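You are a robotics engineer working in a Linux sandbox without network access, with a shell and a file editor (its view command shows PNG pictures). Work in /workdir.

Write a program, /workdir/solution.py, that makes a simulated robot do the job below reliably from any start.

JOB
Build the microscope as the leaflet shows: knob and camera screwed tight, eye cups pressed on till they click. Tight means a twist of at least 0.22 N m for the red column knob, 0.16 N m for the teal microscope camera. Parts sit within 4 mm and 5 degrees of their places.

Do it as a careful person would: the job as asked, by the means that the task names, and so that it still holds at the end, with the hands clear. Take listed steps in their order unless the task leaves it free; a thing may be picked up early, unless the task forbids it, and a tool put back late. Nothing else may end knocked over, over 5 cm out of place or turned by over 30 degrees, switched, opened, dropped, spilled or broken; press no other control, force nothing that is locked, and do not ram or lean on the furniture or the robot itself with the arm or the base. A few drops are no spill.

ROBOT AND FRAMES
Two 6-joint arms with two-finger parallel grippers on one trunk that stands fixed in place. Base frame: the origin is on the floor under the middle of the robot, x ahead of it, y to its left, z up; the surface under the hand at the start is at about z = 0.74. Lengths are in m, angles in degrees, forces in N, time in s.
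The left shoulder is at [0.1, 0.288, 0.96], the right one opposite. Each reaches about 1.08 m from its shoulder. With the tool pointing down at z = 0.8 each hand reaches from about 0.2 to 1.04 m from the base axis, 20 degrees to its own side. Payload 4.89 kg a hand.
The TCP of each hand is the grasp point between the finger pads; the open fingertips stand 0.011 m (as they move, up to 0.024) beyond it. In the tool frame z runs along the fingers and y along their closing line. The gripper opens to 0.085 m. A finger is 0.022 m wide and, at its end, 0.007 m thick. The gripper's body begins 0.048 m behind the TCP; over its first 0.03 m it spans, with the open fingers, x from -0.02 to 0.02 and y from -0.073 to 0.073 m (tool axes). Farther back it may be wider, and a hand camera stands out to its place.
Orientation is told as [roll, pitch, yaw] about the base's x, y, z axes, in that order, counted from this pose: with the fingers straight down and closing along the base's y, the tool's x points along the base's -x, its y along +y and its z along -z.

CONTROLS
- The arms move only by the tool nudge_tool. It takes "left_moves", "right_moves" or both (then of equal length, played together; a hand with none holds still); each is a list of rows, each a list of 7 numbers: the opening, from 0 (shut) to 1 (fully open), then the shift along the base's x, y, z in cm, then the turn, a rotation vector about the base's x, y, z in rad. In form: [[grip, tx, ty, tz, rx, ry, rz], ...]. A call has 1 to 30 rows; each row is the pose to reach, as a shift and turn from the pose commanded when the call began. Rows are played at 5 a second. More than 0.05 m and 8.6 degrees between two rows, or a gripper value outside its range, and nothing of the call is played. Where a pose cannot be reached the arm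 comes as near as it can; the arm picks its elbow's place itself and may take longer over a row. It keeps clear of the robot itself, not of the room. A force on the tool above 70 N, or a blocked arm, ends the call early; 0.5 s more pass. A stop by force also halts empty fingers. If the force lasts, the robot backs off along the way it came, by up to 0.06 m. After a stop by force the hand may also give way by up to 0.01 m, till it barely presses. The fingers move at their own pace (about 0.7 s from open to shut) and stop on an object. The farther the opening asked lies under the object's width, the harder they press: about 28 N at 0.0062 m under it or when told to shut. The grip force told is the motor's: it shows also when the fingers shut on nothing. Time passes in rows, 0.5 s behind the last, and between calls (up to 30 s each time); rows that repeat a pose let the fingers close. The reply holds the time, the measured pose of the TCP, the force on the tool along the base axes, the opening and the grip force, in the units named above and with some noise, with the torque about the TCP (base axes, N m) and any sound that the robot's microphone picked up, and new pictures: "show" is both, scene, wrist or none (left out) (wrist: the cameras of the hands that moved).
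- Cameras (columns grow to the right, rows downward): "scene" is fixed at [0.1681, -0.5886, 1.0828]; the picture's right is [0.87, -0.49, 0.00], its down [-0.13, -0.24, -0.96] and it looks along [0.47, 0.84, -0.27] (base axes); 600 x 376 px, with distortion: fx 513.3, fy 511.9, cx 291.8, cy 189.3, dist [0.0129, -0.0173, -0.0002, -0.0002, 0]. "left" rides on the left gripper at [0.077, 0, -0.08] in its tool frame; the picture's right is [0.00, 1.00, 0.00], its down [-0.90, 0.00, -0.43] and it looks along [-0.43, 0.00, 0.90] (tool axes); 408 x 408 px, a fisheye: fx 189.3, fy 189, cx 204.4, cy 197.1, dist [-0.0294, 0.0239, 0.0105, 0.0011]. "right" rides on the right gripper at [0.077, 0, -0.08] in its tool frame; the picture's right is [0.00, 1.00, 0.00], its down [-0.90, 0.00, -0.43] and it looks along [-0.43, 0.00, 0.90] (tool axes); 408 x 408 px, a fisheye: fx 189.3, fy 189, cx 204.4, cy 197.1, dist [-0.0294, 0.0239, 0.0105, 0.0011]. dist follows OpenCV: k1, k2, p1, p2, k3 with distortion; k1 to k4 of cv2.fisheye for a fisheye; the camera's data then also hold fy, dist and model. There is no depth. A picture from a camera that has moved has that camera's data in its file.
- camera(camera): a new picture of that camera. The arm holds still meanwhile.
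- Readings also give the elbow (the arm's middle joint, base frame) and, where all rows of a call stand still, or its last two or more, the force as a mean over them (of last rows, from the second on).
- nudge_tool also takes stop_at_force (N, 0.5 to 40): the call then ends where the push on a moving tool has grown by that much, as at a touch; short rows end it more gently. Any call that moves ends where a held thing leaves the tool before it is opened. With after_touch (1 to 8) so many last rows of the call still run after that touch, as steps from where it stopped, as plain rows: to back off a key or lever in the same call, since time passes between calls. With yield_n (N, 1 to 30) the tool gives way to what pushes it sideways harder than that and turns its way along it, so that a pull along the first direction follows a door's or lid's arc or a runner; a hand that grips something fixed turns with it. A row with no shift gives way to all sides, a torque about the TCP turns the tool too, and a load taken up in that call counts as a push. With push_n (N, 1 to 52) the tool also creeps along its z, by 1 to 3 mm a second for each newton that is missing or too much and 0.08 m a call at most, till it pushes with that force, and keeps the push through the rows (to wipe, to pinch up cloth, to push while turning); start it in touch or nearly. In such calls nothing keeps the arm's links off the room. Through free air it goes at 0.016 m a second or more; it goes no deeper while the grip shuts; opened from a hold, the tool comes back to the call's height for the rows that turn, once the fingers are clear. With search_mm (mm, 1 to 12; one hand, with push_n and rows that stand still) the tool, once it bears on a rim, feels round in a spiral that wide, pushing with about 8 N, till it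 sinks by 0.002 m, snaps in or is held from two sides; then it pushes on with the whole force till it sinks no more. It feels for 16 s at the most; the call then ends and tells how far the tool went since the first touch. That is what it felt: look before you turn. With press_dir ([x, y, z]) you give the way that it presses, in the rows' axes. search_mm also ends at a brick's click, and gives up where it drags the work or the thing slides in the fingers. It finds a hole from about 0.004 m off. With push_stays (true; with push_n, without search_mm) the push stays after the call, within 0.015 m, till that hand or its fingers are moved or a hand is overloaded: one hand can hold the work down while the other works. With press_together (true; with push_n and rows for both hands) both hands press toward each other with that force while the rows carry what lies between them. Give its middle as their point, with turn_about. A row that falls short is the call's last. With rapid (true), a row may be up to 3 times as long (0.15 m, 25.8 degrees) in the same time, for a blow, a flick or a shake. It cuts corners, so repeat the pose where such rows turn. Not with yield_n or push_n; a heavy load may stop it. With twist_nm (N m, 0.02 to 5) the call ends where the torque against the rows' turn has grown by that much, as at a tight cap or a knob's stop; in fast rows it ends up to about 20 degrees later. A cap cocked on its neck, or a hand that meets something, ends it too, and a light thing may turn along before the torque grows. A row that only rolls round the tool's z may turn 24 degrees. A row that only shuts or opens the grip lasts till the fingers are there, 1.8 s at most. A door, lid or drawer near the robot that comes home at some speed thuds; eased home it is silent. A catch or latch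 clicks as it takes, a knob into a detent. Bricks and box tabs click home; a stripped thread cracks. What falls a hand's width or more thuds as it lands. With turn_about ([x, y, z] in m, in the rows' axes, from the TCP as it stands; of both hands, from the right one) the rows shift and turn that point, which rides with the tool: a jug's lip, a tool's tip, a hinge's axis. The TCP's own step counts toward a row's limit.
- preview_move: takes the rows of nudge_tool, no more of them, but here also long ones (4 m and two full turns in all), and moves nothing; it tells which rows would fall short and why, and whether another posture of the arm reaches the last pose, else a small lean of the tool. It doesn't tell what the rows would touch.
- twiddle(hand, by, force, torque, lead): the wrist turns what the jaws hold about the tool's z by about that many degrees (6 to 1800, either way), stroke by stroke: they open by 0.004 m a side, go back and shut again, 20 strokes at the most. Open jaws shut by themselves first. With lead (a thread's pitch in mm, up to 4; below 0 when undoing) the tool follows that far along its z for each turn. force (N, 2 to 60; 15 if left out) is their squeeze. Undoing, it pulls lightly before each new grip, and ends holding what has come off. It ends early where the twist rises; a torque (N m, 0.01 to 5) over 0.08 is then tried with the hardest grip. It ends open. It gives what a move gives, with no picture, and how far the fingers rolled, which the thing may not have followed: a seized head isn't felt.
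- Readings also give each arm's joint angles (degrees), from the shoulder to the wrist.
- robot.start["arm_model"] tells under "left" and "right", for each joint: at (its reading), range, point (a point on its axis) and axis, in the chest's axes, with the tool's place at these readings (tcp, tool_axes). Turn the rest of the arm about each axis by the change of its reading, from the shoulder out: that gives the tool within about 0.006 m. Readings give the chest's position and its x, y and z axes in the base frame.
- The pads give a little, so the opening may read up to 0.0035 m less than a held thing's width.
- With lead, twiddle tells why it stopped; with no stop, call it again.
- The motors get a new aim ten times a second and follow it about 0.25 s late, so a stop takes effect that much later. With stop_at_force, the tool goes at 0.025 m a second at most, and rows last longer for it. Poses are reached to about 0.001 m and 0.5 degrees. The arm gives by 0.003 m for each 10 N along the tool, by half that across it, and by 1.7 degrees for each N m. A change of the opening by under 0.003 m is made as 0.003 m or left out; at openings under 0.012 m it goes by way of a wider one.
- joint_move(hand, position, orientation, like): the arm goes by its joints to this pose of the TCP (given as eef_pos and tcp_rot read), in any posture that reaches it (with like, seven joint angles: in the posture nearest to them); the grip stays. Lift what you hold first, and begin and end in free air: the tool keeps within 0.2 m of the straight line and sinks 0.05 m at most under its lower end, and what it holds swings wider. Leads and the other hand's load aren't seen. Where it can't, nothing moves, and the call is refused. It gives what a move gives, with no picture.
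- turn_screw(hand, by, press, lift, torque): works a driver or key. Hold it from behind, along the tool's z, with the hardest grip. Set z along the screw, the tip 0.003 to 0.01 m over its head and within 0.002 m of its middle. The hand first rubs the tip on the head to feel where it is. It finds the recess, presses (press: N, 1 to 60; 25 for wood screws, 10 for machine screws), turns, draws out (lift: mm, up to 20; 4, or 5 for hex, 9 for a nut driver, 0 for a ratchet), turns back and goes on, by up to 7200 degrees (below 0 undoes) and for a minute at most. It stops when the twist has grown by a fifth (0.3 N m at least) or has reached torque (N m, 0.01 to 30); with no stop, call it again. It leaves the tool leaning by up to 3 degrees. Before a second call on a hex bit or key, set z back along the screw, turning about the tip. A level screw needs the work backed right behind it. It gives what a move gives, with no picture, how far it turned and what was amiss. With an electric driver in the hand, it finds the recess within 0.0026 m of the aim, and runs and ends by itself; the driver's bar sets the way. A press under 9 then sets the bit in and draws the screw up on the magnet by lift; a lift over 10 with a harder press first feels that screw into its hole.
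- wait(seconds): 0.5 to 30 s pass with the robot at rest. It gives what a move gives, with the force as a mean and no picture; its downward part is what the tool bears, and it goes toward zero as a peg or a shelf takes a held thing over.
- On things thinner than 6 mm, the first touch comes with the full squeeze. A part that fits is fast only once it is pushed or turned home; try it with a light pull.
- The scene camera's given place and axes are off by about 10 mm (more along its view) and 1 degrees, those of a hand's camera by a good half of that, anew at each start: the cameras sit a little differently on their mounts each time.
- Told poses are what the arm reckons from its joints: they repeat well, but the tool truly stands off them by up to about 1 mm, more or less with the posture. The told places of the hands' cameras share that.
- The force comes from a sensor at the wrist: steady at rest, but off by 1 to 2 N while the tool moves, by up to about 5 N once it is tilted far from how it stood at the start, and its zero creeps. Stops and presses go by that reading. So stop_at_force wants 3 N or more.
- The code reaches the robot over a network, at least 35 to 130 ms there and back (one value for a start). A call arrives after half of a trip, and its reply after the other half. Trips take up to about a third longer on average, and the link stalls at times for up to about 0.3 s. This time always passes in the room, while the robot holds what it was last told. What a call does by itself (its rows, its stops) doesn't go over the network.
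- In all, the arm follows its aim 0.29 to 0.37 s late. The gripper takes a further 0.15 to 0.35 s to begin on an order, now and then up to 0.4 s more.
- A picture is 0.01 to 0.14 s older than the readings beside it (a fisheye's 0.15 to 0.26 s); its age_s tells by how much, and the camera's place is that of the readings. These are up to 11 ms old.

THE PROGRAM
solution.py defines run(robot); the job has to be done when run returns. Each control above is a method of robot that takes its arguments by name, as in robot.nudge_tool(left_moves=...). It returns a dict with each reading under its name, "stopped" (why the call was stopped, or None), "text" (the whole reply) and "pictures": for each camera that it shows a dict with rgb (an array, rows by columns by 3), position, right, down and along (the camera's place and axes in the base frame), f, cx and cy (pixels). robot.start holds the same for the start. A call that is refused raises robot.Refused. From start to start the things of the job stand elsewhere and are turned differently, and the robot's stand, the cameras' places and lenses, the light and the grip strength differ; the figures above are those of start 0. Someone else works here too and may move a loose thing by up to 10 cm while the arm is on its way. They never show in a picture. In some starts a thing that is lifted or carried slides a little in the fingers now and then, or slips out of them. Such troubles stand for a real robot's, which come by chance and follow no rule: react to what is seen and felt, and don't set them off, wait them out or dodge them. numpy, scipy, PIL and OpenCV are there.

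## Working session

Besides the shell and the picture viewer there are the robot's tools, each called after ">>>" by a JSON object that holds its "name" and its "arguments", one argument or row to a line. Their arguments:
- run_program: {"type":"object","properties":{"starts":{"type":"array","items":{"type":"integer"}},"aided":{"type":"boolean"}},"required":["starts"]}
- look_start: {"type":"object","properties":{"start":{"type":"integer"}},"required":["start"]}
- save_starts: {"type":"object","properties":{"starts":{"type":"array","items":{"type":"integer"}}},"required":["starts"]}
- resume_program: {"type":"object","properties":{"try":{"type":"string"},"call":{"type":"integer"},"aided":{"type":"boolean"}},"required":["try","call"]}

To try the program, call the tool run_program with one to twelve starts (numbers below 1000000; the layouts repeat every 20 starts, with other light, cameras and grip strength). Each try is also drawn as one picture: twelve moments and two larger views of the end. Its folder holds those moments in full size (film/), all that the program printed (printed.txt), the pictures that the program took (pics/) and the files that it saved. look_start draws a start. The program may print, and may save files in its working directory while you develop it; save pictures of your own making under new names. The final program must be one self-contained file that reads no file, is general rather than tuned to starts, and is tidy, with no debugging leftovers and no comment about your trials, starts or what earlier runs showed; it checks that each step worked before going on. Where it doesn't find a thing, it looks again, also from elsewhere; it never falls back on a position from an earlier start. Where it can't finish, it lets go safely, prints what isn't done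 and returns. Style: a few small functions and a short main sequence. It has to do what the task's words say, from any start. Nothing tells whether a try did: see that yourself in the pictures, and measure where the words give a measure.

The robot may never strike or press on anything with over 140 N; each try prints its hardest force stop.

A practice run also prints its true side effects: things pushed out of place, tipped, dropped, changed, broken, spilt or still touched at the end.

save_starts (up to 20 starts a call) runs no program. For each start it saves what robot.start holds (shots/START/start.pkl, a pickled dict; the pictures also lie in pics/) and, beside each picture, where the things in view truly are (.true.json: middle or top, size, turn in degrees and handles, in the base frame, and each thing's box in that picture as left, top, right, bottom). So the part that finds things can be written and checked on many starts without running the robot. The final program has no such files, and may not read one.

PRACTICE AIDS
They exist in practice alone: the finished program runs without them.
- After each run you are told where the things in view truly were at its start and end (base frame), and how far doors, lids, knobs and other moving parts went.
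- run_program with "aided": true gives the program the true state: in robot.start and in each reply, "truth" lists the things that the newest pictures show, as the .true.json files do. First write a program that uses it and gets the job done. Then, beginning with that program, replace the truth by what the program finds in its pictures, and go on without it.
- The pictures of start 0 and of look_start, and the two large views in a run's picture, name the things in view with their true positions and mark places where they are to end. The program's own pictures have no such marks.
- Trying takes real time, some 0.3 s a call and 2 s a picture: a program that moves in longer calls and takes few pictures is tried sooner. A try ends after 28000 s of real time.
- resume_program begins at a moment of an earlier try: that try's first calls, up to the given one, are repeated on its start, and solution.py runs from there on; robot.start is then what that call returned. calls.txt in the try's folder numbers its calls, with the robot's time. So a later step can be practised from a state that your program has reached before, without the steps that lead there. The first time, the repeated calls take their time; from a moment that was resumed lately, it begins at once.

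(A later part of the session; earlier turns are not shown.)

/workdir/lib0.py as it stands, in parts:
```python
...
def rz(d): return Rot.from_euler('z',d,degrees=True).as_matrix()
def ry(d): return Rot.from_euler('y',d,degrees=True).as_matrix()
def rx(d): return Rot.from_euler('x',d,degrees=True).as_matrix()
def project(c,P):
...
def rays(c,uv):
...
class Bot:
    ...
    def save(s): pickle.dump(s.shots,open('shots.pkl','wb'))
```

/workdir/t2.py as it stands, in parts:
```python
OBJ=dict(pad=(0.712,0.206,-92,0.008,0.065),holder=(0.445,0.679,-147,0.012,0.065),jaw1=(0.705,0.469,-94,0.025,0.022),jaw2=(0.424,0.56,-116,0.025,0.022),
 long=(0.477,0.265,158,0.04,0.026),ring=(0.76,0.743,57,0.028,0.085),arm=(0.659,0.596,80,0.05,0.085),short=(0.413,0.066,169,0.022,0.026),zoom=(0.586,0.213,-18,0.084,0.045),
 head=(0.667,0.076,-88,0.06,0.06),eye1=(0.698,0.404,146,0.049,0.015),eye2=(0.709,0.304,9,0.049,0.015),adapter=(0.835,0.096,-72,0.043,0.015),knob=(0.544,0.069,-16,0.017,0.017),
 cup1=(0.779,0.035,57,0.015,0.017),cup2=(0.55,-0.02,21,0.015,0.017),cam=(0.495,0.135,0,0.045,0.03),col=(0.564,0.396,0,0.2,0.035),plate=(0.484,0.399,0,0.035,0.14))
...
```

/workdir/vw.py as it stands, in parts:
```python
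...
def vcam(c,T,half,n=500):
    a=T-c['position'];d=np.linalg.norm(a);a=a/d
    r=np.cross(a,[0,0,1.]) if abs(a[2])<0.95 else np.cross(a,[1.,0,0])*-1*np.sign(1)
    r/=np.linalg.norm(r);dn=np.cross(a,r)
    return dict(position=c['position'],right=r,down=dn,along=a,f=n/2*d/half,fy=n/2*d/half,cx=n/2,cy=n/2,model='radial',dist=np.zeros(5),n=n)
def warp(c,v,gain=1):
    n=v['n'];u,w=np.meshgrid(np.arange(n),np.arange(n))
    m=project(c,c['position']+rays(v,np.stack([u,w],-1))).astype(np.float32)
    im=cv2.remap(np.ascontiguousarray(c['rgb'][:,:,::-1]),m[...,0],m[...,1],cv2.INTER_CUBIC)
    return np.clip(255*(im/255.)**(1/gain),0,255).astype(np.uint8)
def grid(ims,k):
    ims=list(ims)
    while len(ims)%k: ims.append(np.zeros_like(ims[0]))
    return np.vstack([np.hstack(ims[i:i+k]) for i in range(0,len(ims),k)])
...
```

View /workdir/v/t1.png

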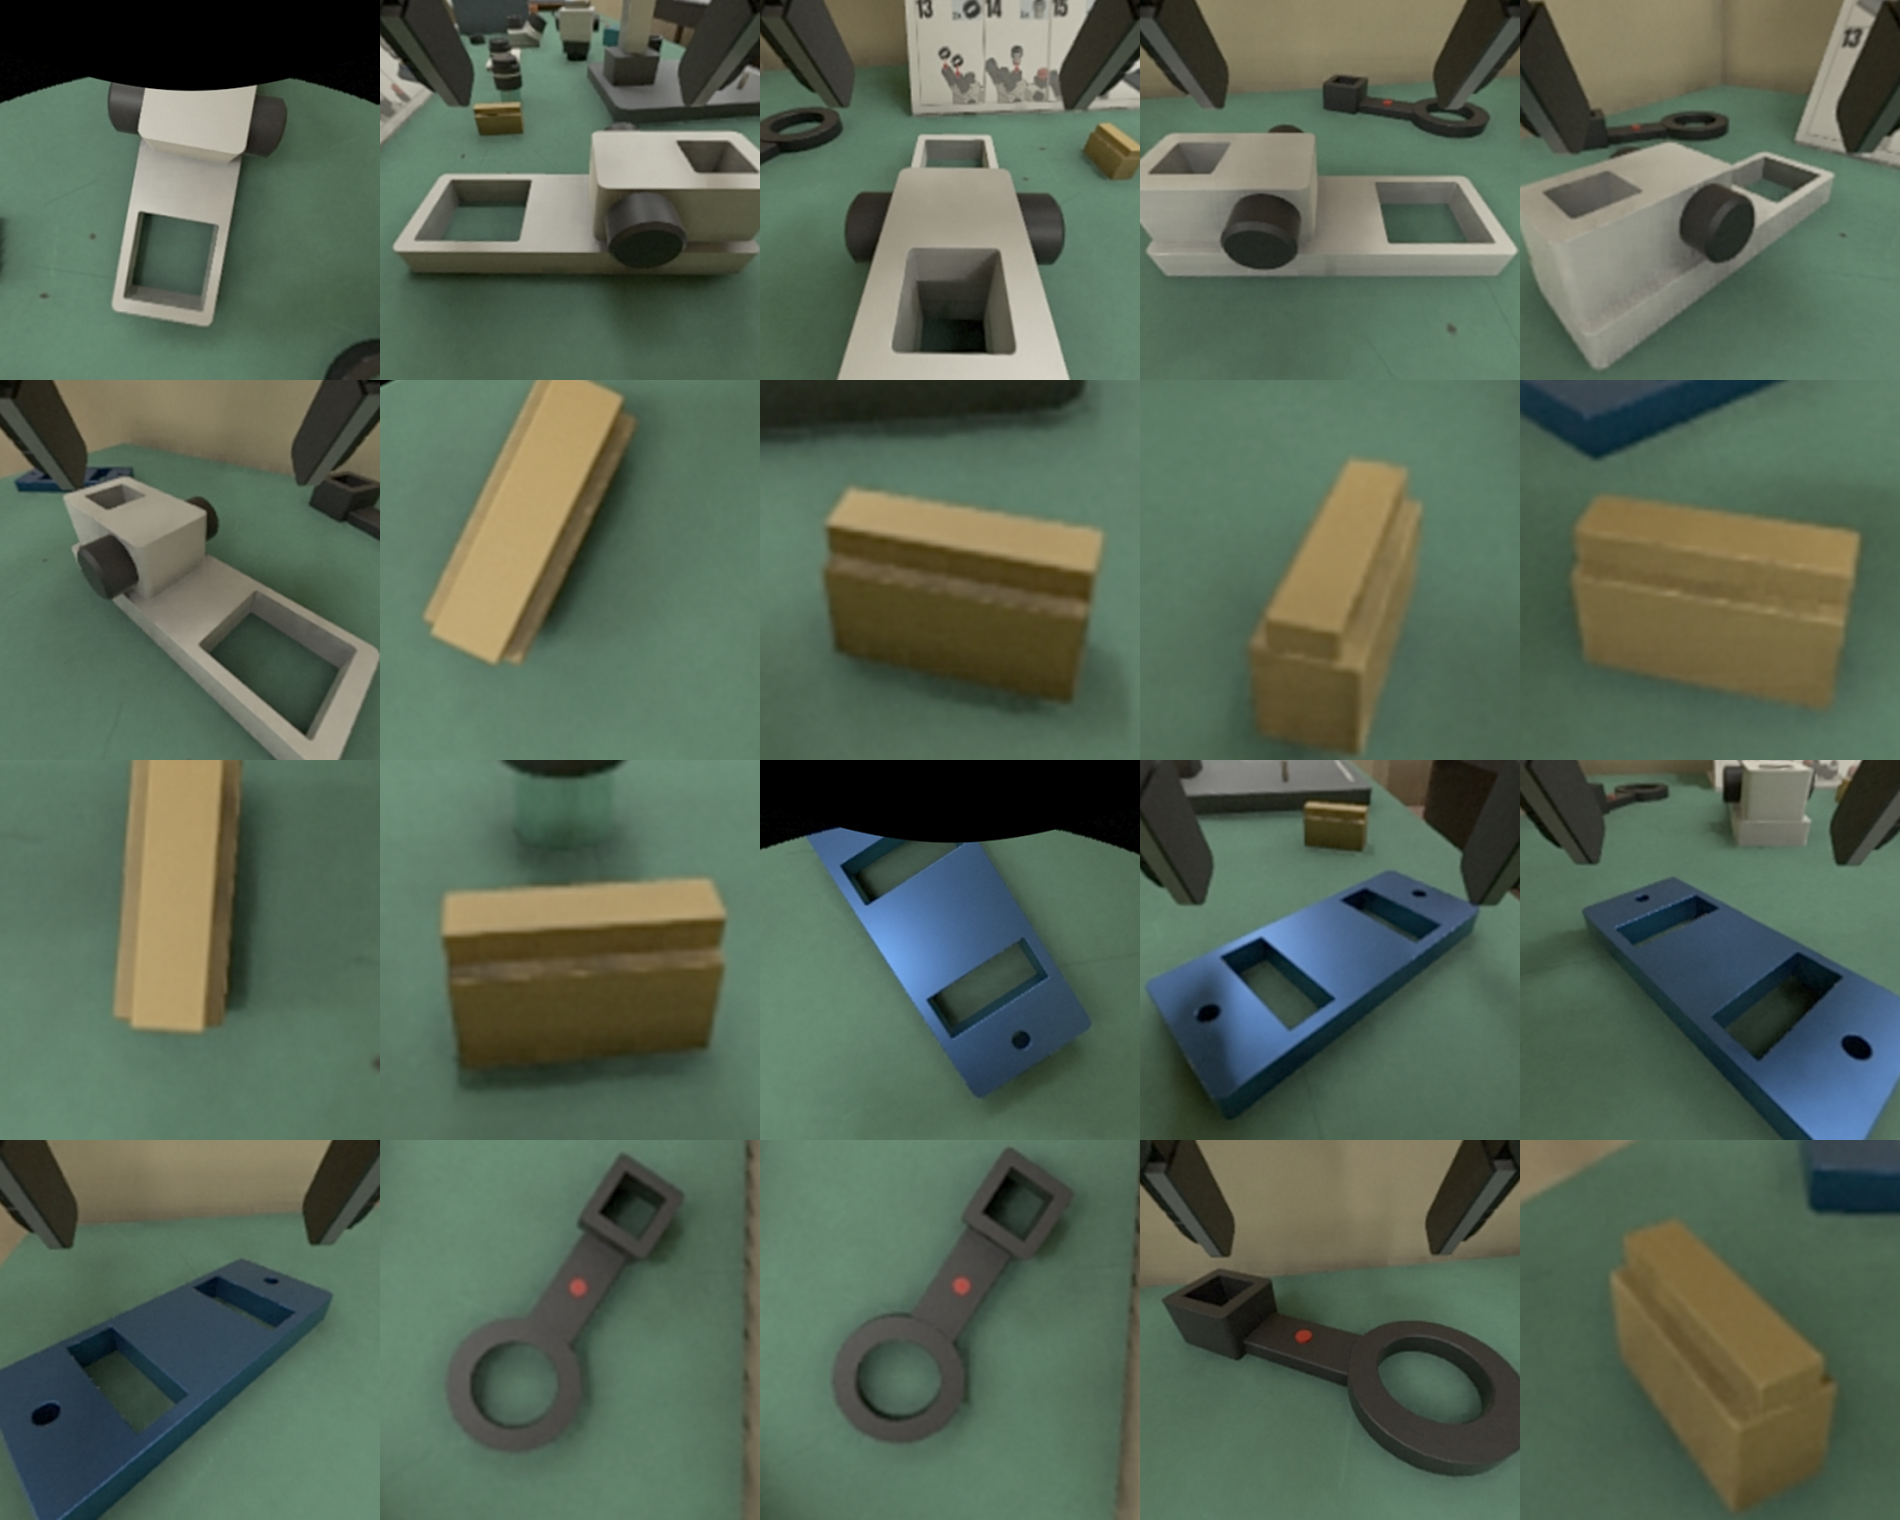

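View /workdir/v/t.png

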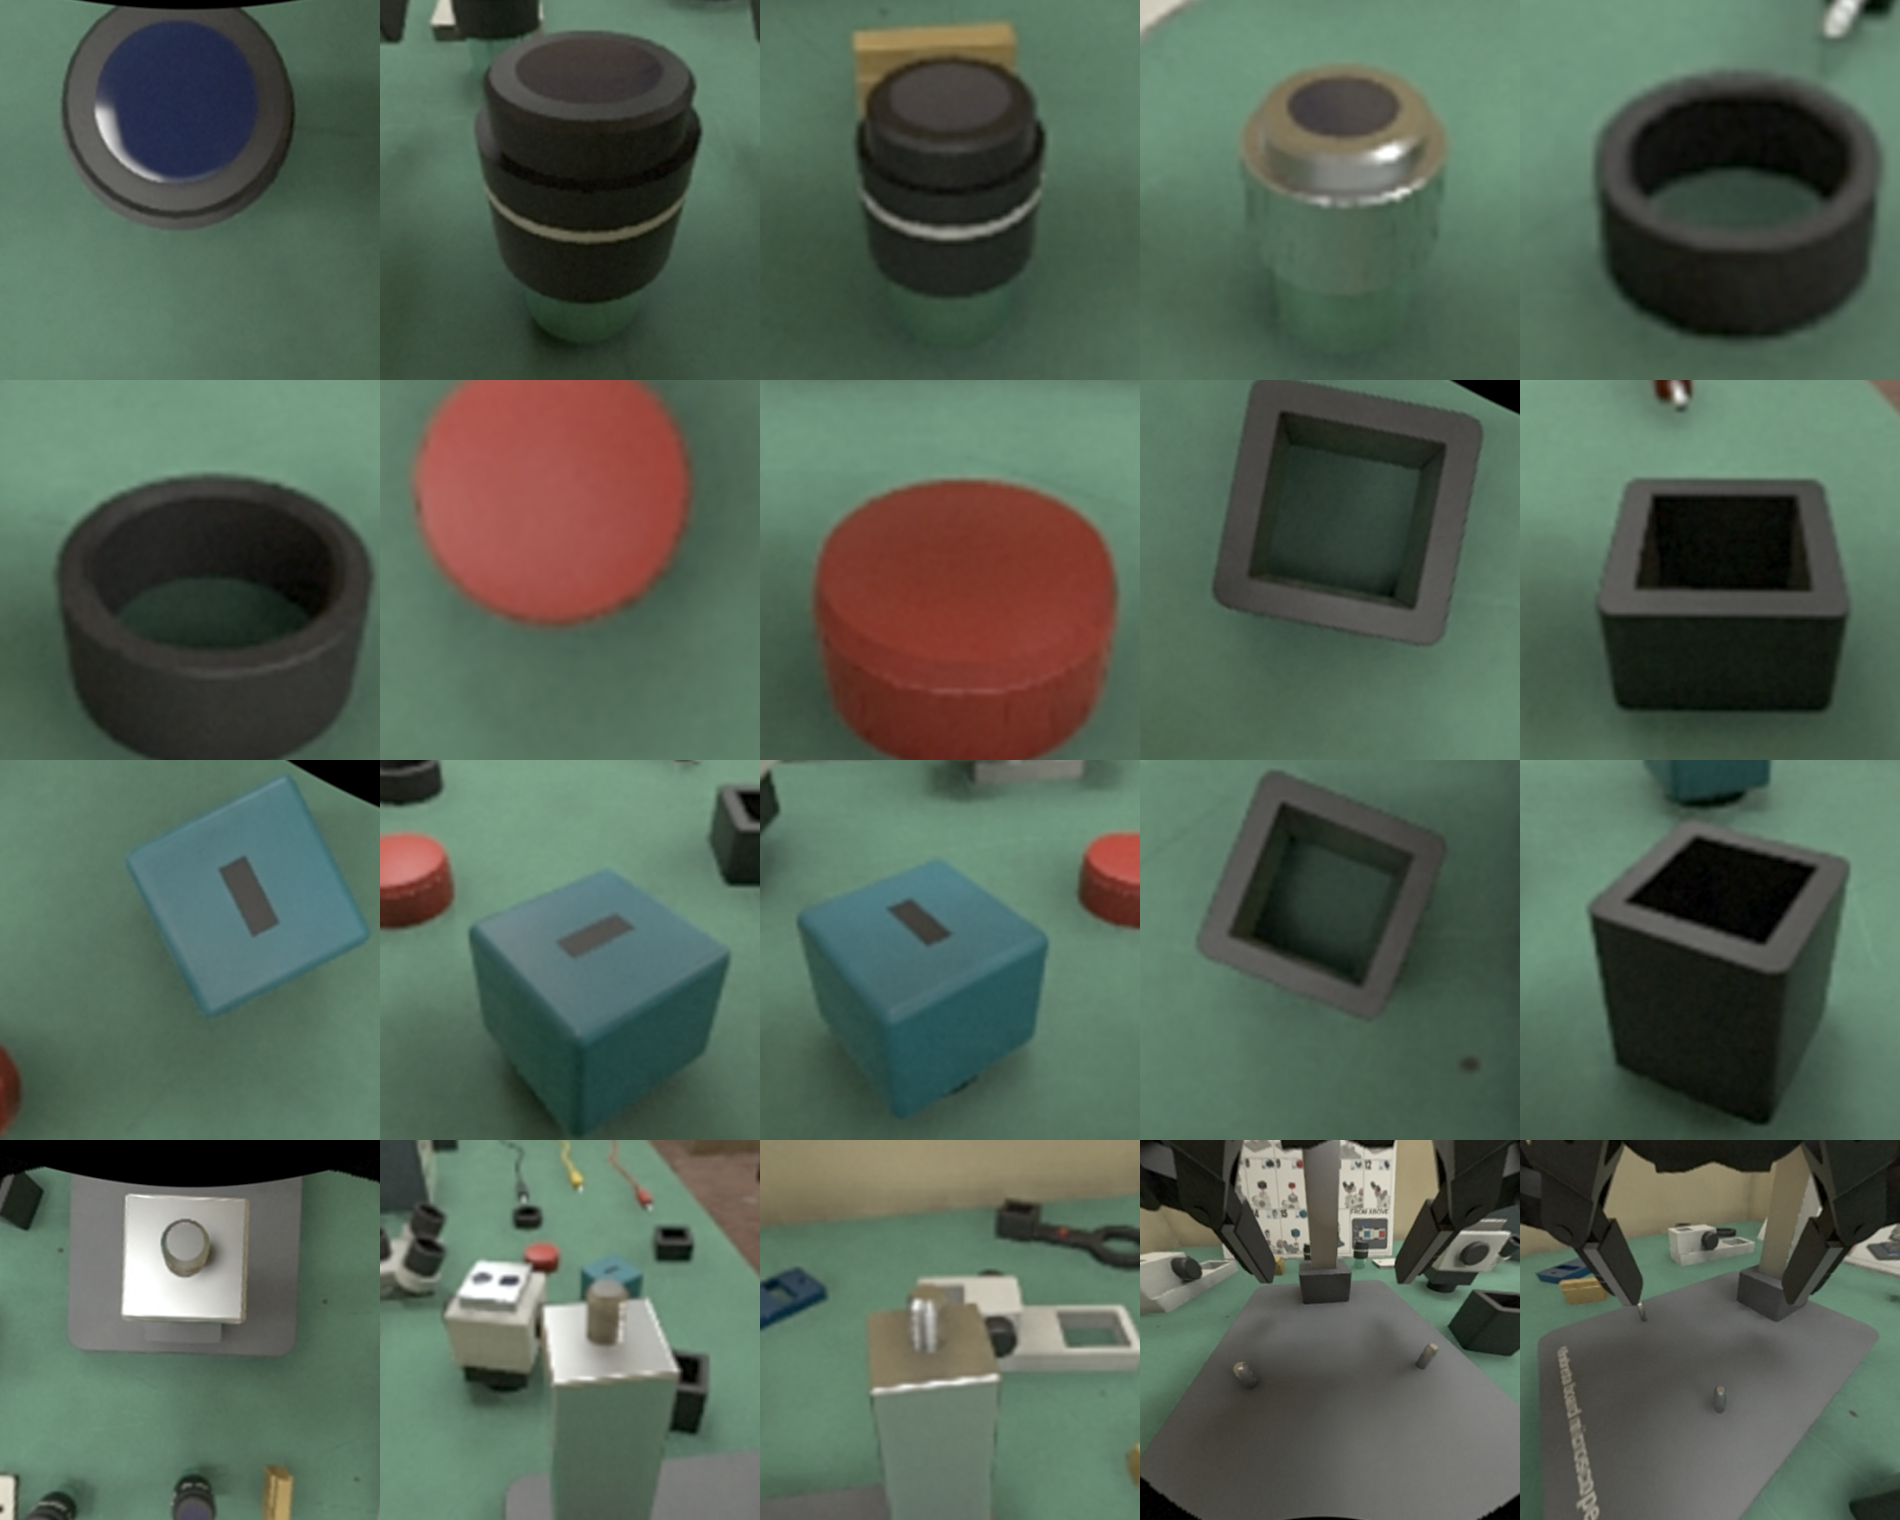

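```bash
cd /workdir; cat > ba.py <<'E'
from lib0 import *
from scipy.optimize import least_squares
import itertools,sys
S=pickle.load(open('runs/005_start118/shots.pkl','rb'))
st=np.stack([cv2.cvtColor(c['rgb'],cv2.COLOR_RGB2GRAY) for c in S]).astype(float)
mask=(np.percentile(st,85,axis=0)>62).astype(np.uint8);mask=cv2.erode(mask,np.ones((9,9)))
cv2.imwrite('v/mask.png',np.hstack([mask*255,np.clip(np.median(st,0)*2,0,255)]))
sift=cv2.SIFT_create(contrastThreshold=0.02)
F=[]
for c in S:
    g=cv2.resize(cv2.cvtColor(c['rgb'],cv2.COLOR_RGB2GRAY),None,fx=2,fy=2,interpolation=cv2.INTER_CUBIC)
    k,d=sift.detectAndCompute(g,cv2.resize(mask,None,fx=2,fy=2))
    F.append(((np.array([p.pt for p in k])-0.25+0.5)/2-0.5,d))
M=[]
bf=cv2.BFMatcher()
for i,j in itertools.combinations(range(len(S)),2):
    B=S[j]['position']-S[i]['position']
    if np.linalg.norm(B)>0.25: continue
    m=[(a.queryIdx,a.trainIdx) for a,b in bf.knnMatch(F[i][1],F[j][1],k=2) if a.distance<0.65*b.distance]
    if len(m)<12: continue
    m=np.array(m);M+= [(i,j,*F[i][0][a],*F[j][0][b]) for a,b in m]
M=np.array(M);print(len(M));np.save('M.npy',M)
I=M[:,0].astype(int);J=M[:,1].astype(int)
AX=np.array([np.stack([c['right'],c['down'],c['along']],1) for c in S]);PO=np.array([c['position'] for c in S])
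def res(x):
    c=dict(S[0],right=np.eye(3)[0],down=np.eye(3)[1],along=np.eye(3)[2])
    if len(x)>6: c.update(f=c['f']+x[6],fy=c['fy']+x[6],cx=c['cx']+x[7],cy=c['cy']+x[8])
    A=AX@Rot.from_rotvec(x[3:6]/1000).as_matrix();P=PO+AX@x[:3]/1000
    a=np.einsum('nij,nj->ni',A[I],rays(c,M[:,2:4]));b=np.einsum('nij,nj->ni',A[J],rays(c,M[:,4:6]))
    B=P[J]-P[I]
    return 189*np.einsum('ni,ni->n',np.cross(a,b),B)/np.sqrt((np.cross(a,B)**2).sum(1)+(np.cross(b,B)**2).sum(1))
for n in (6,9):
    x=np.zeros(n)
    for fs in (3,1,0.3): x=least_squares(res,x,loss='cauchy',f_scale=fs).x
    print(x.round(2),np.median(np.abs(res(x))),np.median(np.abs(res(x*0))))
E
time python3 ba.py
```

```text
29704
[ 1.52  0.66 13.78 -4.67  2.49  1.92] 0.1934851780806008 1.698196921172685
[ 1.06  0.53 13.2  -4.25 -2.22  2.51  0.31 -0.99 -0.13] 0.18788876143700117 1.698196921172685[ WARN:0@4.102] global loadsave.cpp:1063 imwrite_ Unsupported depth image for selected encoder is fallbacked to CV_8U.

real	0m43.078s
user	0m58.899s
sys	0m6.373s
```

```bash
cd /workdir; cat > geo.py <<'E'
from lib0 import *
from scipy.optimize import least_squares
MM=0.001
def frame(x=0,y=0,z=0,yaw=0,R=None):
    T=np.eye(4);T[:3,:3]=rz(yaw) if R is None else R;T[:3,3]=x,y,z;return T
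def apply(T,P): return P@T[:3,:3].T+T[:3,3]
inv=np.linalg.inv
def rect(w,d,r=0.,x=0.,y=0.): return np.array([x,y,w/2,d/2,r])*MM
def disc(d,x=0.,y=0.): return rect(d,d,d/2,x,y)
class Prism:
    def __init__(s,outline,z0,z1,colour,holes=(),at=np.eye(4),bevel=0.):
        s.outline,s.z0,s.z1,s.colour,s.holes,s.at,s.bevel=outline,z0*MM,z1*MM,colour,holes,at,bevel*MM
ANG=np.arange(24)*np.pi/12;NORM=np.stack([np.cos(ANG),np.sin(ANG)],1)
def rim(o,step=0.00211):
    x,y,a,b,r=o;P=[];N=[]
    for k,n in enumerate(np.array([[1.,0],[0,1],[-1,0],[0,-1]])):
        t=np.array([-n[1],n[0]]);half=(b if k%2==0 else a)-r
        m=int(2*half/step)
        if m:
            s=(np.arange(m)+0.5)/m*2-1
            P.append(n*[a,b]+np.outer(s*half,t));N.append(np.tile(n,(m,1)))
        m=int(r*np.pi/2/step+0.3)
        if m:
            g=(np.arange(m)+0.5)/m*np.pi/2;q=np.outer(np.cos(g),n)+np.outer(np.sin(g),t)
            P.append((n+t)*[a-r,b-r]+q*r);N.append(q)
    return np.vstack(P)+[x,y],np.vstack(N)
def edges(model,eye):
    P=[];T=[];V=[];ID=[]
    for k,p in enumerate(model):
        e=apply(inv(p.at),eye);ps=[];ts=[];vs=[]
        for j,o in enumerate((p.outline,*p.holes)):
            q,n=rim(o);bv=p.bevel if j==0 else 0
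            for z in ((p.z0+bv,p.z1-bv) if p.z1>p.z0 else (p.z1,)):
                ps.append(np.c_[q-bv*n,np.full(len(q),z)]);ts.append(np.c_[-n[:,1],n[:,0],np.zeros(len(q))]);vs.append(np.ones(len(q),bool))
        x,y,a,b,r=p.outline;m=int((p.z1-p.z0)/0.00211)
        zs=p.z0+(np.arange(m)+0.5)/max(m,1)*(p.z1-p.z0)
        for sg in ([1,1],[1,-1],[-1,1],[-1,-1]):
            c=np.array([x,y])+np.multiply(sg,[a-r,b-r]);d=e[:2]-c
            for side in (1,-1):
                g=np.arctan2(d[1],d[0])+side*np.arccos(min(1,r/np.hypot(*d)));n=np.array([np.cos(g),np.sin(g)])
                ps.append(np.c_[np.tile(c+r*n,(m,1)),zs]);ts.append(np.tile([0,0,1.],(m,1)));vs.append(np.full(m,np.all(n*sg>0) and np.hypot(*d)>r))
        P.append(apply(p.at,np.vstack(ps)));T.append(np.vstack(ts)@p.at[:3,:3].T);V.append(np.concatenate(vs))
    return np.vstack(P),np.vstack(T),np.concatenate(V)
def span(o,e,D,grow):
    x,y,a,b,r=o;h=np.abs(NORM)@[a-r,b-r]+r+grow+NORM@([x,y]-e[:2])
    s=D[:,:2]@NORM.T;s[s==0]=1e-12;t=h/s
    return np.where(s<0,t,-np.inf).max(1),np.where(s>0,t,np.inf).min(1)
def hidden(model,eye,P,grow=-0.0004):
    H=np.zeros(len(P),bool)
    for p in model:
        if p.z1-p.z0+2*grow<=0: continue
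        A=inv(p.at);e=apply(A,eye);D=apply(A,P)-e;dz=D[:,2]+1e-12
        u,v=(p.z0-grow-e[2])/dz,(p.z1+grow-e[2])/dz
        t0,t1=span(p.outline,e,D,grow)
        t0=np.maximum(np.maximum(t0,np.minimum(u,v)),0);t1=np.minimum(np.minimum(t1,np.maximum(u,v)),1)
        hit=t0<t1
        for o in p.holes:
            h0,h1=span(o,e,D,-grow);hit&=~((h0<=t0)&(h1>=t1))
        H|=hit
    return H
def image_edges(c,T,P,Tn):
    uv=project(c,apply(T,P));d=project(c,apply(T,P+Tn*1e-4))-uv
    d/=np.linalg.norm(d,axis=1,keepdims=True)+1e-12
    return uv,d@[[0,1],[-1,0]]
def seek(c,uv,n,reach):
    if 'img' not in c: c['img']=cv2.GaussianBlur(c['rgb'].astype(np.float32),(0,0),0.6)
    s=np.arange(-reach-1,reach+1.01,0.5);t=n@[[0,1],[-1,0]]
    prof=0
    for o in (-1,0,1):
        m=(uv[:,None]+n[:,None]*s[:,None]+o*t[:,None]).astype(np.float32)
        prof=prof+cv2.remap(c['img'],m[...,0],m[...,1],cv2.INTER_CUBIC)/3
    g=np.linalg.norm(prof[:,2:]-prof[:,:-2],axis=2);s=s[1:-1]
    a,b,d=g[:,:-2],g[:,1:-1],g[:,2:]
    sc=np.where((b>=a)&(b>d),b,0)*np.exp(-0.5*(s[1:-1]/reach*1.5)**2)
    k=sc.argmax(1);i=np.arange(len(k));a,b,d=a[i,k],b[i,k],d[i,k]
    off=s[1:-1][k]+0.25*(a-d)/np.minimum(a-2*b+d,-1e-6)
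    return np.where(sc[i,k]>0,off,0),np.where(sc[i,k]>0,b,0)
def corrected(c,x):
    A=np.stack([c['right'],c['down'],c['along']],1);B=A@Rot.from_rotvec(x[3:6]/1000).as_matrix()
    return dict(c,position=c['position']+A@x[:3]/1000,right=B[:,0],down=B[:,1],along=B[:,2])
E
cat > ortho.py <<'E'
from geo import *
from vw import OBJ,grid
import sys
S=[corrected(c,np.array([1.52,0.66,13.78,-4.67,2.49,1.92])) for c in pickle.load(open('runs/005_start118/shots.pkl','rb'))]
OBJ['base']=(0.484,0.399,-92);OBJ['cam']=(0.503,0.139,0)
def ortho(c,T,half,n=600):
    g=(np.arange(n)-n/2)*2*half/n;u,v=np.meshgrid(g,-g)
    m=project(c,apply(T,np.stack([u,v,0*u],-1))).astype(np.float32)
    im=cv2.remap(np.ascontiguousarray(c['rgb'][:,:,::-1]),m[...,0],m[...,1],cv2.INTER_CUBIC)
    im=np.clip(255*(im/255.)**(1/1.4),0,255).astype(np.uint8)
    for t in np.arange(-15,16)*0.01:
        k=int(round(n/2+t*n/2/half));col=(0,0,255) if abs(t)<1e-6 else (0,255,255)
        if 0<=k<n: im[k,::6]=col;im[::6,k]=col
    return im
if __name__=='__main__':
    def P(name,z): o=OBJ[name];return frame(o[0],o[1],0.74+z,o[2])
    by=lambda t,k:[c for c in S if c['tag']==t][k]
    ims=[ortho(by('survey',1),P('base',0.014),0.125),ortho(by('head',0),P('head',0.028),0.06),ortho(by('head',3),P('head',0)@frame(-0.032,0,0.03,R=rz(90)@rx(90)),0.06),
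      ortho(by('arm',3),P('arm',0)@frame(0.022,0,0.0,R=rz(90)@rx(90)),0.1),ortho(by('ring',0),P('ring',0.01),0.1),ortho(by('zoom',3),P('zoom',0)@frame(0,-0.028,0.04,R=rx(90)),0.06)]
    cv2.imwrite('v/t.png',grid(ims,3))
E
python3 ortho.py
```

```text
(no output)
```

View /workdir/v/t.png

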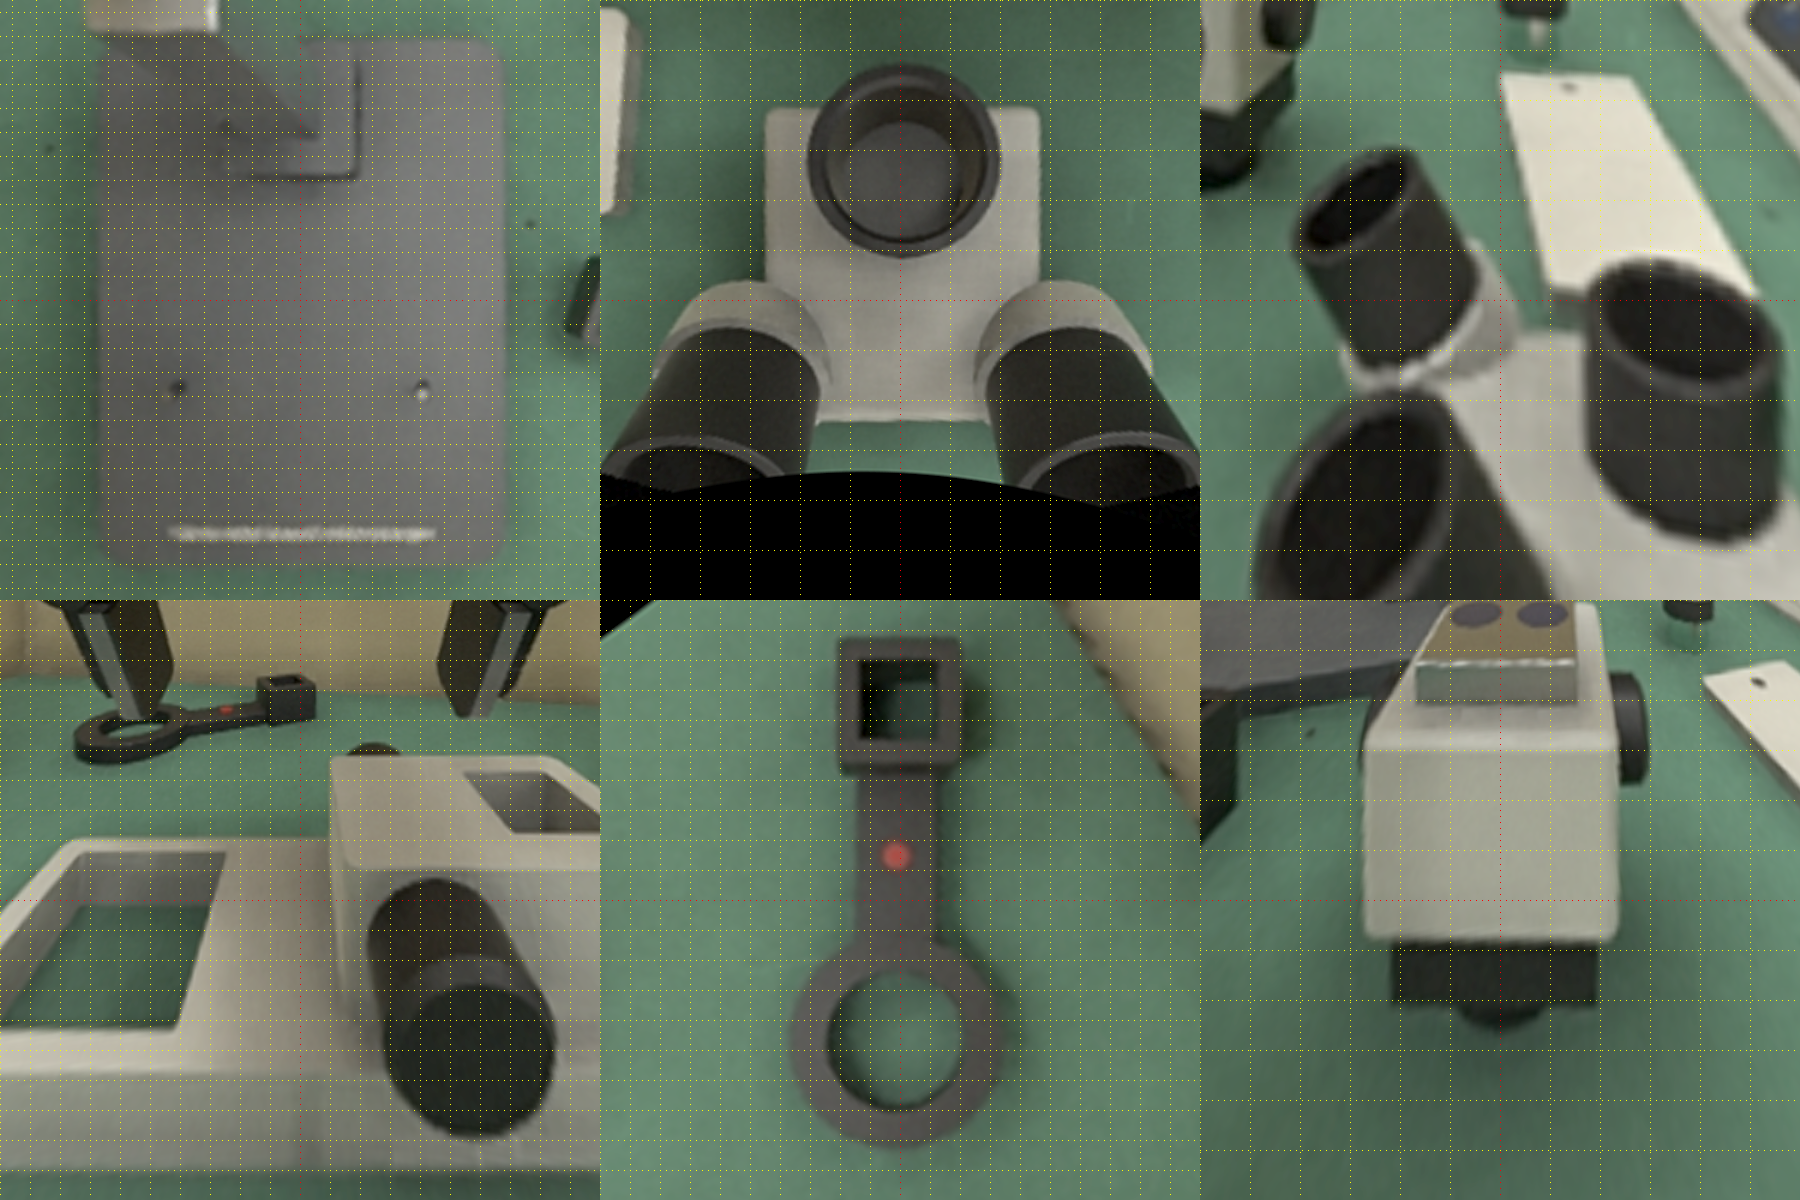

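```bash
cd /workdir; cat > pm.py <<'E'
from geo import *
import geo,sys,json,os
from vw import OBJ,grid,vcam,warp
RAW=pickle.load(open('runs/005_start118/shots.pkl','rb'))
CAL=np.array(json.load(open('cal.json'))) if os.path.exists('cal.json') else np.array([1.52,0.66,13.78,-4.67,2.49,1.92])
S=[corrected(c,CAL) for c in RAW]
OBJ['base']=(0.484,0.399,-92,0.1,0.1);OBJ['cam']=(0.503,0.139,-4,0.04,0.028)
def F(x=0,y=0,z=0,R=None): return frame(x*MM,y*MM,z*MM,R=R)
class D(dict): __getattr__=dict.__getitem__
def knobs(d,y,z,a,b): return [Prism(disc(d),a,b,'dark',at=F(0,y,z,ry(s*90)),bevel=.5) for s in (1,-1)]
DEF=dict(
 base=(dict(w=170,d=220,h=14,r=12,bw=46,bh=44,cy=75,cw=25,ch=188,sd=8,sh=200,px=50,py=-37,pd=5,ph=30),lambda p:[Prism(rect(p.w,p.d,p.r),0,p.h,'g'),Prism(rect(p.bw,p.bw,2,0,p.cy),p.h,p.bh,'g'),Prism(rect(p.cw,p.cw,0.5,0,p.cy),p.bh,p.ch,'m'),Prism(disc(p.sd,0,p.cy),p.ch,p.sh,'m')]+[Prism(disc(p.pd,s*p.px,p.py),p.h,p.ph,'m') for s in(1,-1)]),
 pad=(dict(w=120,d=50,h=8,r=3,px=50,pd=6),lambda p:[Prism(rect(p.w,p.d,p.r),0,p.h,'w',[disc(p.pd,s*p.px) for s in (1,-1)])]),
 holder=(dict(w=120,d=50,h=12,r=3,px=50,pd=6,sx=28,sw=17,sd=41),lambda p:[Prism(rect(p.w,p.d,p.r),0,p.h,'b',[disc(p.pd,s*p.px) for s in (1,-1)]+[rect(p.sw,p.sd,0,s*p.sx) for s in (1,-1)])]),
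 jaw2=(dict(w=16,d=40,h=19,w2=11,h2=25),lambda p:[Prism(rect(p.w,p.d),0,p.h,'y'),Prism(rect(p.w2,p.d),p.h,p.h2,'y')]),
 long=(dict(w=36,h=40,r=3,i=26),lambda p:[Prism(rect(p.w,p.w,p.r),0,p.h,'k',[rect(p.i,p.i)])]),
 short=(dict(w=36,h=22,r=3,i=26),lambda p:[Prism(rect(p.w,p.w,p.r),0,p.h,'k',[rect(p.i,p.i)])]),
 ring=(dict(w=36,h=28,i=26,sy=65,ry=-47,D=72,Di=46,rh=10,bw=26,bh=10,dy=14),lambda p:[Prism(rect(p.w,p.w,3,0,p.sy),0,p.h,'k',[rect(p.i,p.i,0,0,p.sy)]),Prism(disc(p.D,0,p.ry),0,p.rh,'k',[disc(p.Di,0,p.ry)]),Prism(rect(p.bw,64,0,0,17),0,p.bh,'k'),Prism(disc(8,0,p.dy),p.bh,p.bh,'r')]),
 arm=(dict(w=56,d=164,h=16,r=4,hw=45,hy=-54,cy=58,i=26,bw=50,y0=10,y1=82,bh=50,kd=30,ky=28,kz=33,kx=38),lambda p:[Prism(rect(p.w,p.d,p.r),0,p.h,'w',[rect(p.hw,p.hw,0,0,p.hy),rect(p.i,p.i,0,0,p.cy)]),Prism(rect(p.bw,p.y1-p.y0,4,0,(p.y0+p.y1)/2),p.h,p.bh,'w',[rect(p.i,p.i,0,0,p.cy)])]+knobs(p.kd,p.ky,p.kz,p.bw/2,p.kx)),
 zoom=(dict(w=56,d=56,z1=32,z2=76,z3=84,bw=40,pw=44,z0=14,nd=34,kd=22,kz=56,kx=36,bev=.9,lx=10,ld=14),lambda p:[Prism(rect(p.w,p.d,3),p.z1,p.z2,'w',bevel=p.bev),Prism(rect(p.bw,p.bw),p.z2,p.z3,'m'),Prism(rect(p.pw,p.pw),p.z0,p.z1,'k'),Prism(disc(p.nd),0,p.z0,'k')]+knobs(p.kd,0,p.kz,p.w/2,p.kx)+[Prism(disc(p.ld,s*p.lx),p.z3,p.z3,'b') for s in(1,-1)]),
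 head=(dict(w=55,d=62,by=8,h=28,bev=.9,vy=22,td=30,ti=24,vh=48,tx=32,ty=-28,tz=52.5,ta=30,tl=22,cl=34,cd=32),lambda p:[Prism(rect(p.w,p.d,3,0,p.by),0,p.h,'w',bevel=p.bev),Prism(disc(p.td,0,p.vy),p.h,p.vh,'k',[disc(p.ti,0,p.vy)])]+[q for s in(1,-1) for q in (Prism(disc(p.td),-p.tl,0,'k',[disc(p.ti)],F(s*p.tx,p.ty,p.tz,rx(p.ta))),Prism(disc(p.cd),-p.cl,-p.tl,'w',(),F(s*p.tx,p.ty,p.tz,rx(p.ta))))]),
 eye1=(dict(d0=23,z0=18,d1=30,z1=40,d2=27,z2=49,ld=19),lambda p:[Prism(disc(p.d0),0,p.z0,'m'),Prism(disc(p.d1),p.z0,p.z1,'k'),Prism(disc(p.d2),p.z1,p.z2,'k'),Prism(disc(p.ld),p.z2,p.z2,'b')]),
 adapter=(dict(d0=23,z0=18,d1=30,z1=37,d2=25,z2=43,ld=16),lambda p:[Prism(disc(p.d0),0,p.z0,'m'),Prism(disc(p.d1),p.z0,p.z1,'k'),Prism(disc(p.d2),p.z1,p.z2,'k'),Prism(disc(p.ld),p.z2,p.z2,'b')]),
 cup2=(dict(d=34,i=27,h=15),lambda p:[Prism(disc(p.d),0,p.h,'k',[disc(p.i)])]),
 knob=(dict(d=34,h=17,bev=.6),lambda p:[Prism(disc(p.d),0,p.h,'r',bevel=p.bev)]),
 cam=(dict(w=38,z0=8,z1=40,d=30,bev=.6,uw=14,ud=6),lambda p:[Prism(rect(p.w,p.w,2),p.z0,p.z1,'t',bevel=p.bev),Prism(disc(p.d),0,p.z0,'k'),Prism(rect(p.uw,p.ud),p.z1,p.z1,'k')]),
)
GRIP=[Prism(rect(44,50,0,0,s*60),-100,-14,'k') for s in(1,-1)]+[Prism(rect(26,20,0,0,s*50),-30,14,'k') for s in(1,-1)]+[Prism(rect(84,100),-150,-62,'k')]
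def tool(c): return frame(*c['pose'][0],R=c['pose'][1])
ST=json.load(open('pm.json')) if os.path.exists('pm.json') else {}
def state(name):
    p=dict(DEF[name][0],X=OBJ[name][0]*1000,Y=OBJ[name][1]*1000,A=OBJ[name][2]);p.update(ST.get(name,{}));return D(p)
def pose(p): return frame(p.X*MM,p.Y*MM,0.74,p.A)
def inview(c,T,P):
    W=apply(T,P);uv=project(c,W);tl=inv(tool(c))
    return (np.hypot(uv[:,0]-204,uv[:,1]-197)<215)&(uv.min(1)>6)&(uv.max(1)<401)&~hidden(GRIP,apply(tl,c['position']),apply(tl,W))
def views(name,p,far=0.27):
    T=pose(p);o=[]
    for c in S:
        if np.linalg.norm(c['position']-T[:3,3]-[0,0,OBJ[name][3]/2])<far and inview(c,T,np.array([[0,0,0.01],[0,0,0.19 if name=='base' else 0.01]])).any(): o.append(c)
    return o
def measure(name,p,reach,V):
    m=DEF[name][1](p);T=pose(p);obs=[]
    for c in V:
        e=apply(inv(T),c['position']);P,Tn,ok=edges(m,e);ok&=~hidden(m,e,P)&inview(c,T,P)
        if ok.sum()<5: continue
        uv,n=image_edges(c,T,P[ok],Tn[ok]);off,g=seek(c,uv,n,reach)
        obs.append((c,ok,uv+n*off[:,None],n,np.clip((g-3)/12,0,1)))
    return obs
def resid(name,p,obs):
    m=DEF[name][1](p);T=pose(p);r=[]
    for c,ok,q,n,w in obs:
        P=edges(m,apply(inv(T),c['position']))[0][ok];r.append(((project(c,apply(T,P))-q)*n).sum(1))
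    return np.concatenate(r)
def fit(name,reaches=(6,4,3,2,2),far=0.27,fixed=()):
    p=state(name);V=views(name,p,far);keys=[k for k in p if k not in fixed]
    for reach in reaches:
        obs=measure(name,p,reach,V);w=np.concatenate([o[4] for o in obs]);r=resid(name,p,obs)
        J=[]
        for k in keys:
            for h in (1e-4,-1e-4):
                try: J.append((resid(name,D(p,**{k:p[k]+h}),obs)-r)/h);break
                except IndexError: pass
            else: J.append(0*r)
        J=np.array(J).T;d=np.zeros(len(keys))
        for _ in range(10):
            W=w/(1+((r+J@d)/(reach/4))**2)**2;d=-np.linalg.solve(J.T@(J*W[:,None])+np.eye(len(keys))*1.0,J.T@(W*r))
        for k,x in zip(keys,d): p[k]+=float(x)
    print(name,len(V),'med',np.median(np.abs(r[w>0.5])).round(2),' '.join(f'{k}={v:.1f}' for k,v in p.items()));ST[name]=dict(p);json.dump(ST,open('pm.json','w'))
def overlay(name,c,half=None,n=450,z=None,at=(0,0)):
    p=state(name);m=DEF[name][1](p);T=pose(p)
    v=vcam(c,apply(T,np.array([*at,z if z else OBJ[name][3]/2])),half or np.hypot(OBJ[name][4],OBJ[name][3]/2)*1.15+0.004,n);im=warp(c,v,1.4)
    e=apply(inv(T),c['position']);P,Tn,ok=edges(m,e);ok&=~hidden(m,e,P)&inview(c,T,P)
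    for u in project(v,apply(T,P[ok])): cv2.circle(im,tuple(int(x) for x in (u*16).round()),20,(0,255,255),-1,cv2.LINE_AA,4)
    return im
by=lambda t,k:[c for c in S if c['tag']==t][k]
if __name__=='__main__':
    for n in sys.argv[1:] or DEF: fit(n,far=0.2 if n not in('base','ring') else 0.3)
E
export OMP_NUM_THREADS=1 OPENBLAS_NUM_THREADS=1; time python3 pm.py; python3 -c "
from pm import *
L=[('base','plate',0),('base','col',1),('head','head',1),('head','head',3),('head','head',4),('zoom','zoom',3),('zoom','zoom',5),('arm','arm',1),('arm','arm',4),('ring','ring',2),('cam','cam',1),('eye1','eye1',1)]
cv2.imwrite('v/t.png',grid([overlay(n,by(t,k),**(dict(z=0.18,half=0.04,at=(0,0.075)) if t=='col' else dict(z=0.02,half=0.11) if t=='plate' else {})) for n,t,k in L],4))"
```

```text
base 23 med 0.32 w=167.9 d=218.1 h=16.3 r=13.2 bw=48.9 bh=46.4 cy=75.4 cw=24.3 ch=186.2 sd=6.9 sh=198.5 px=49.9 py=-34.5 pd=5.0 ph=33.7 X=482.7 Y=398.4 A=-91.8
pad 9 med 0.24 w=119.8 d=50.0 h=6.5 r=3.7 px=49.9 pd=6.1 X=711.2 Y=205.7 A=-92.3
holder 7 med 0.31 w=119.4 d=49.8 h=10.5 r=3.1 px=49.9 pd=6.3 sx=27.9 sw=16.6 sd=40.5 X=443.7 Y=678.6 A=-147.3
jaw2 7 med 0.4 w=16.5 d=38.9 h=17.7 w2=10.0 h2=23.3 X=423.5 Y=559.5 A=-115.7
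long 10 med 0.34 w=35.7 h=38.8 r=2.7 i=25.6 X=476.1 Y=265.0 A=158.2
short 9 med 0.36 w=35.8 h=20.6 r=3.6 i=25.7 X=412.4 Y=65.5 A=168.9
ring 8 med 0.32 w=39.5 h=26.4 i=25.1 sy=63.0 ry=-46.4 D=71.8 Di=44.9 rh=10.4 bw=28.4 bh=8.0 dy=14.5 X=758.6 Y=741.8 A=56.5
arm 7 med 0.3 w=56.6 d=163.5 h=16.6 r=5.0 hw=44.4 hy=-51.5 cy=59.8 i=25.4 bw=44.2 y0=8.1 y1=81.7 bh=48.6 kd=27.3 ky=26.3 kz=33.0 kx=38.0 X=657.7 Y=595.5 A=80.0
zoom 16 med 0.45 w=51.5 d=55.9 z1=32.0 z2=72.6 z3=82.7 bw=38.5 pw=45.1 z0=11.7 nd=37.6 kd=23.4 kz=52.7 kx=36.0 bev=0.9 lx=9.1 ld=14.0 X=584.2 Y=212.8 A=-18.5
head 14 med 0.34 w=55.4 d=63.3 by=7.1 h=28.9 bev=0.9 vy=23.4 td=29.6 ti=25.0 vh=50.8 tx=31.1 ty=-28.7 tz=51.5 ta=29.7 tl=23.8 cl=38.9 cd=29.5 X=666.8 Y=75.4 A=-87.9
eye1 7 med 0.65 d0=23.3 z0=19.0 d1=29.7 z1=40.3 d2=25.8 z2=47.6 ld=18.6 X=696.8 Y=403.5 A=146.0
adapter 3 med 0.2 d0=22.5 z0=19.7 d1=30.1 z1=36.4 d2=22.5 z2=42.1 ld=15.5 X=833.3 Y=95.2 A=-72.0
cup2 9 med 0.32 d=33.9 i=25.8 h=13.2 X=548.4 Y=-20.6 A=21.0
knob 17 med 0.42 d=33.7 h=17.0 bev=0.6 X=542.7 Y=68.7 A=-16.0
cam 16 med 0.58 w=40.7 z0=8.0 z1=40.1 d=31.7 bev=0.6 uw=13.7 ud=6.1 X=502.8 Y=139.9 A=0.9
real	1m0.003s
user	0m59.081s
sys	0m0.829s
```

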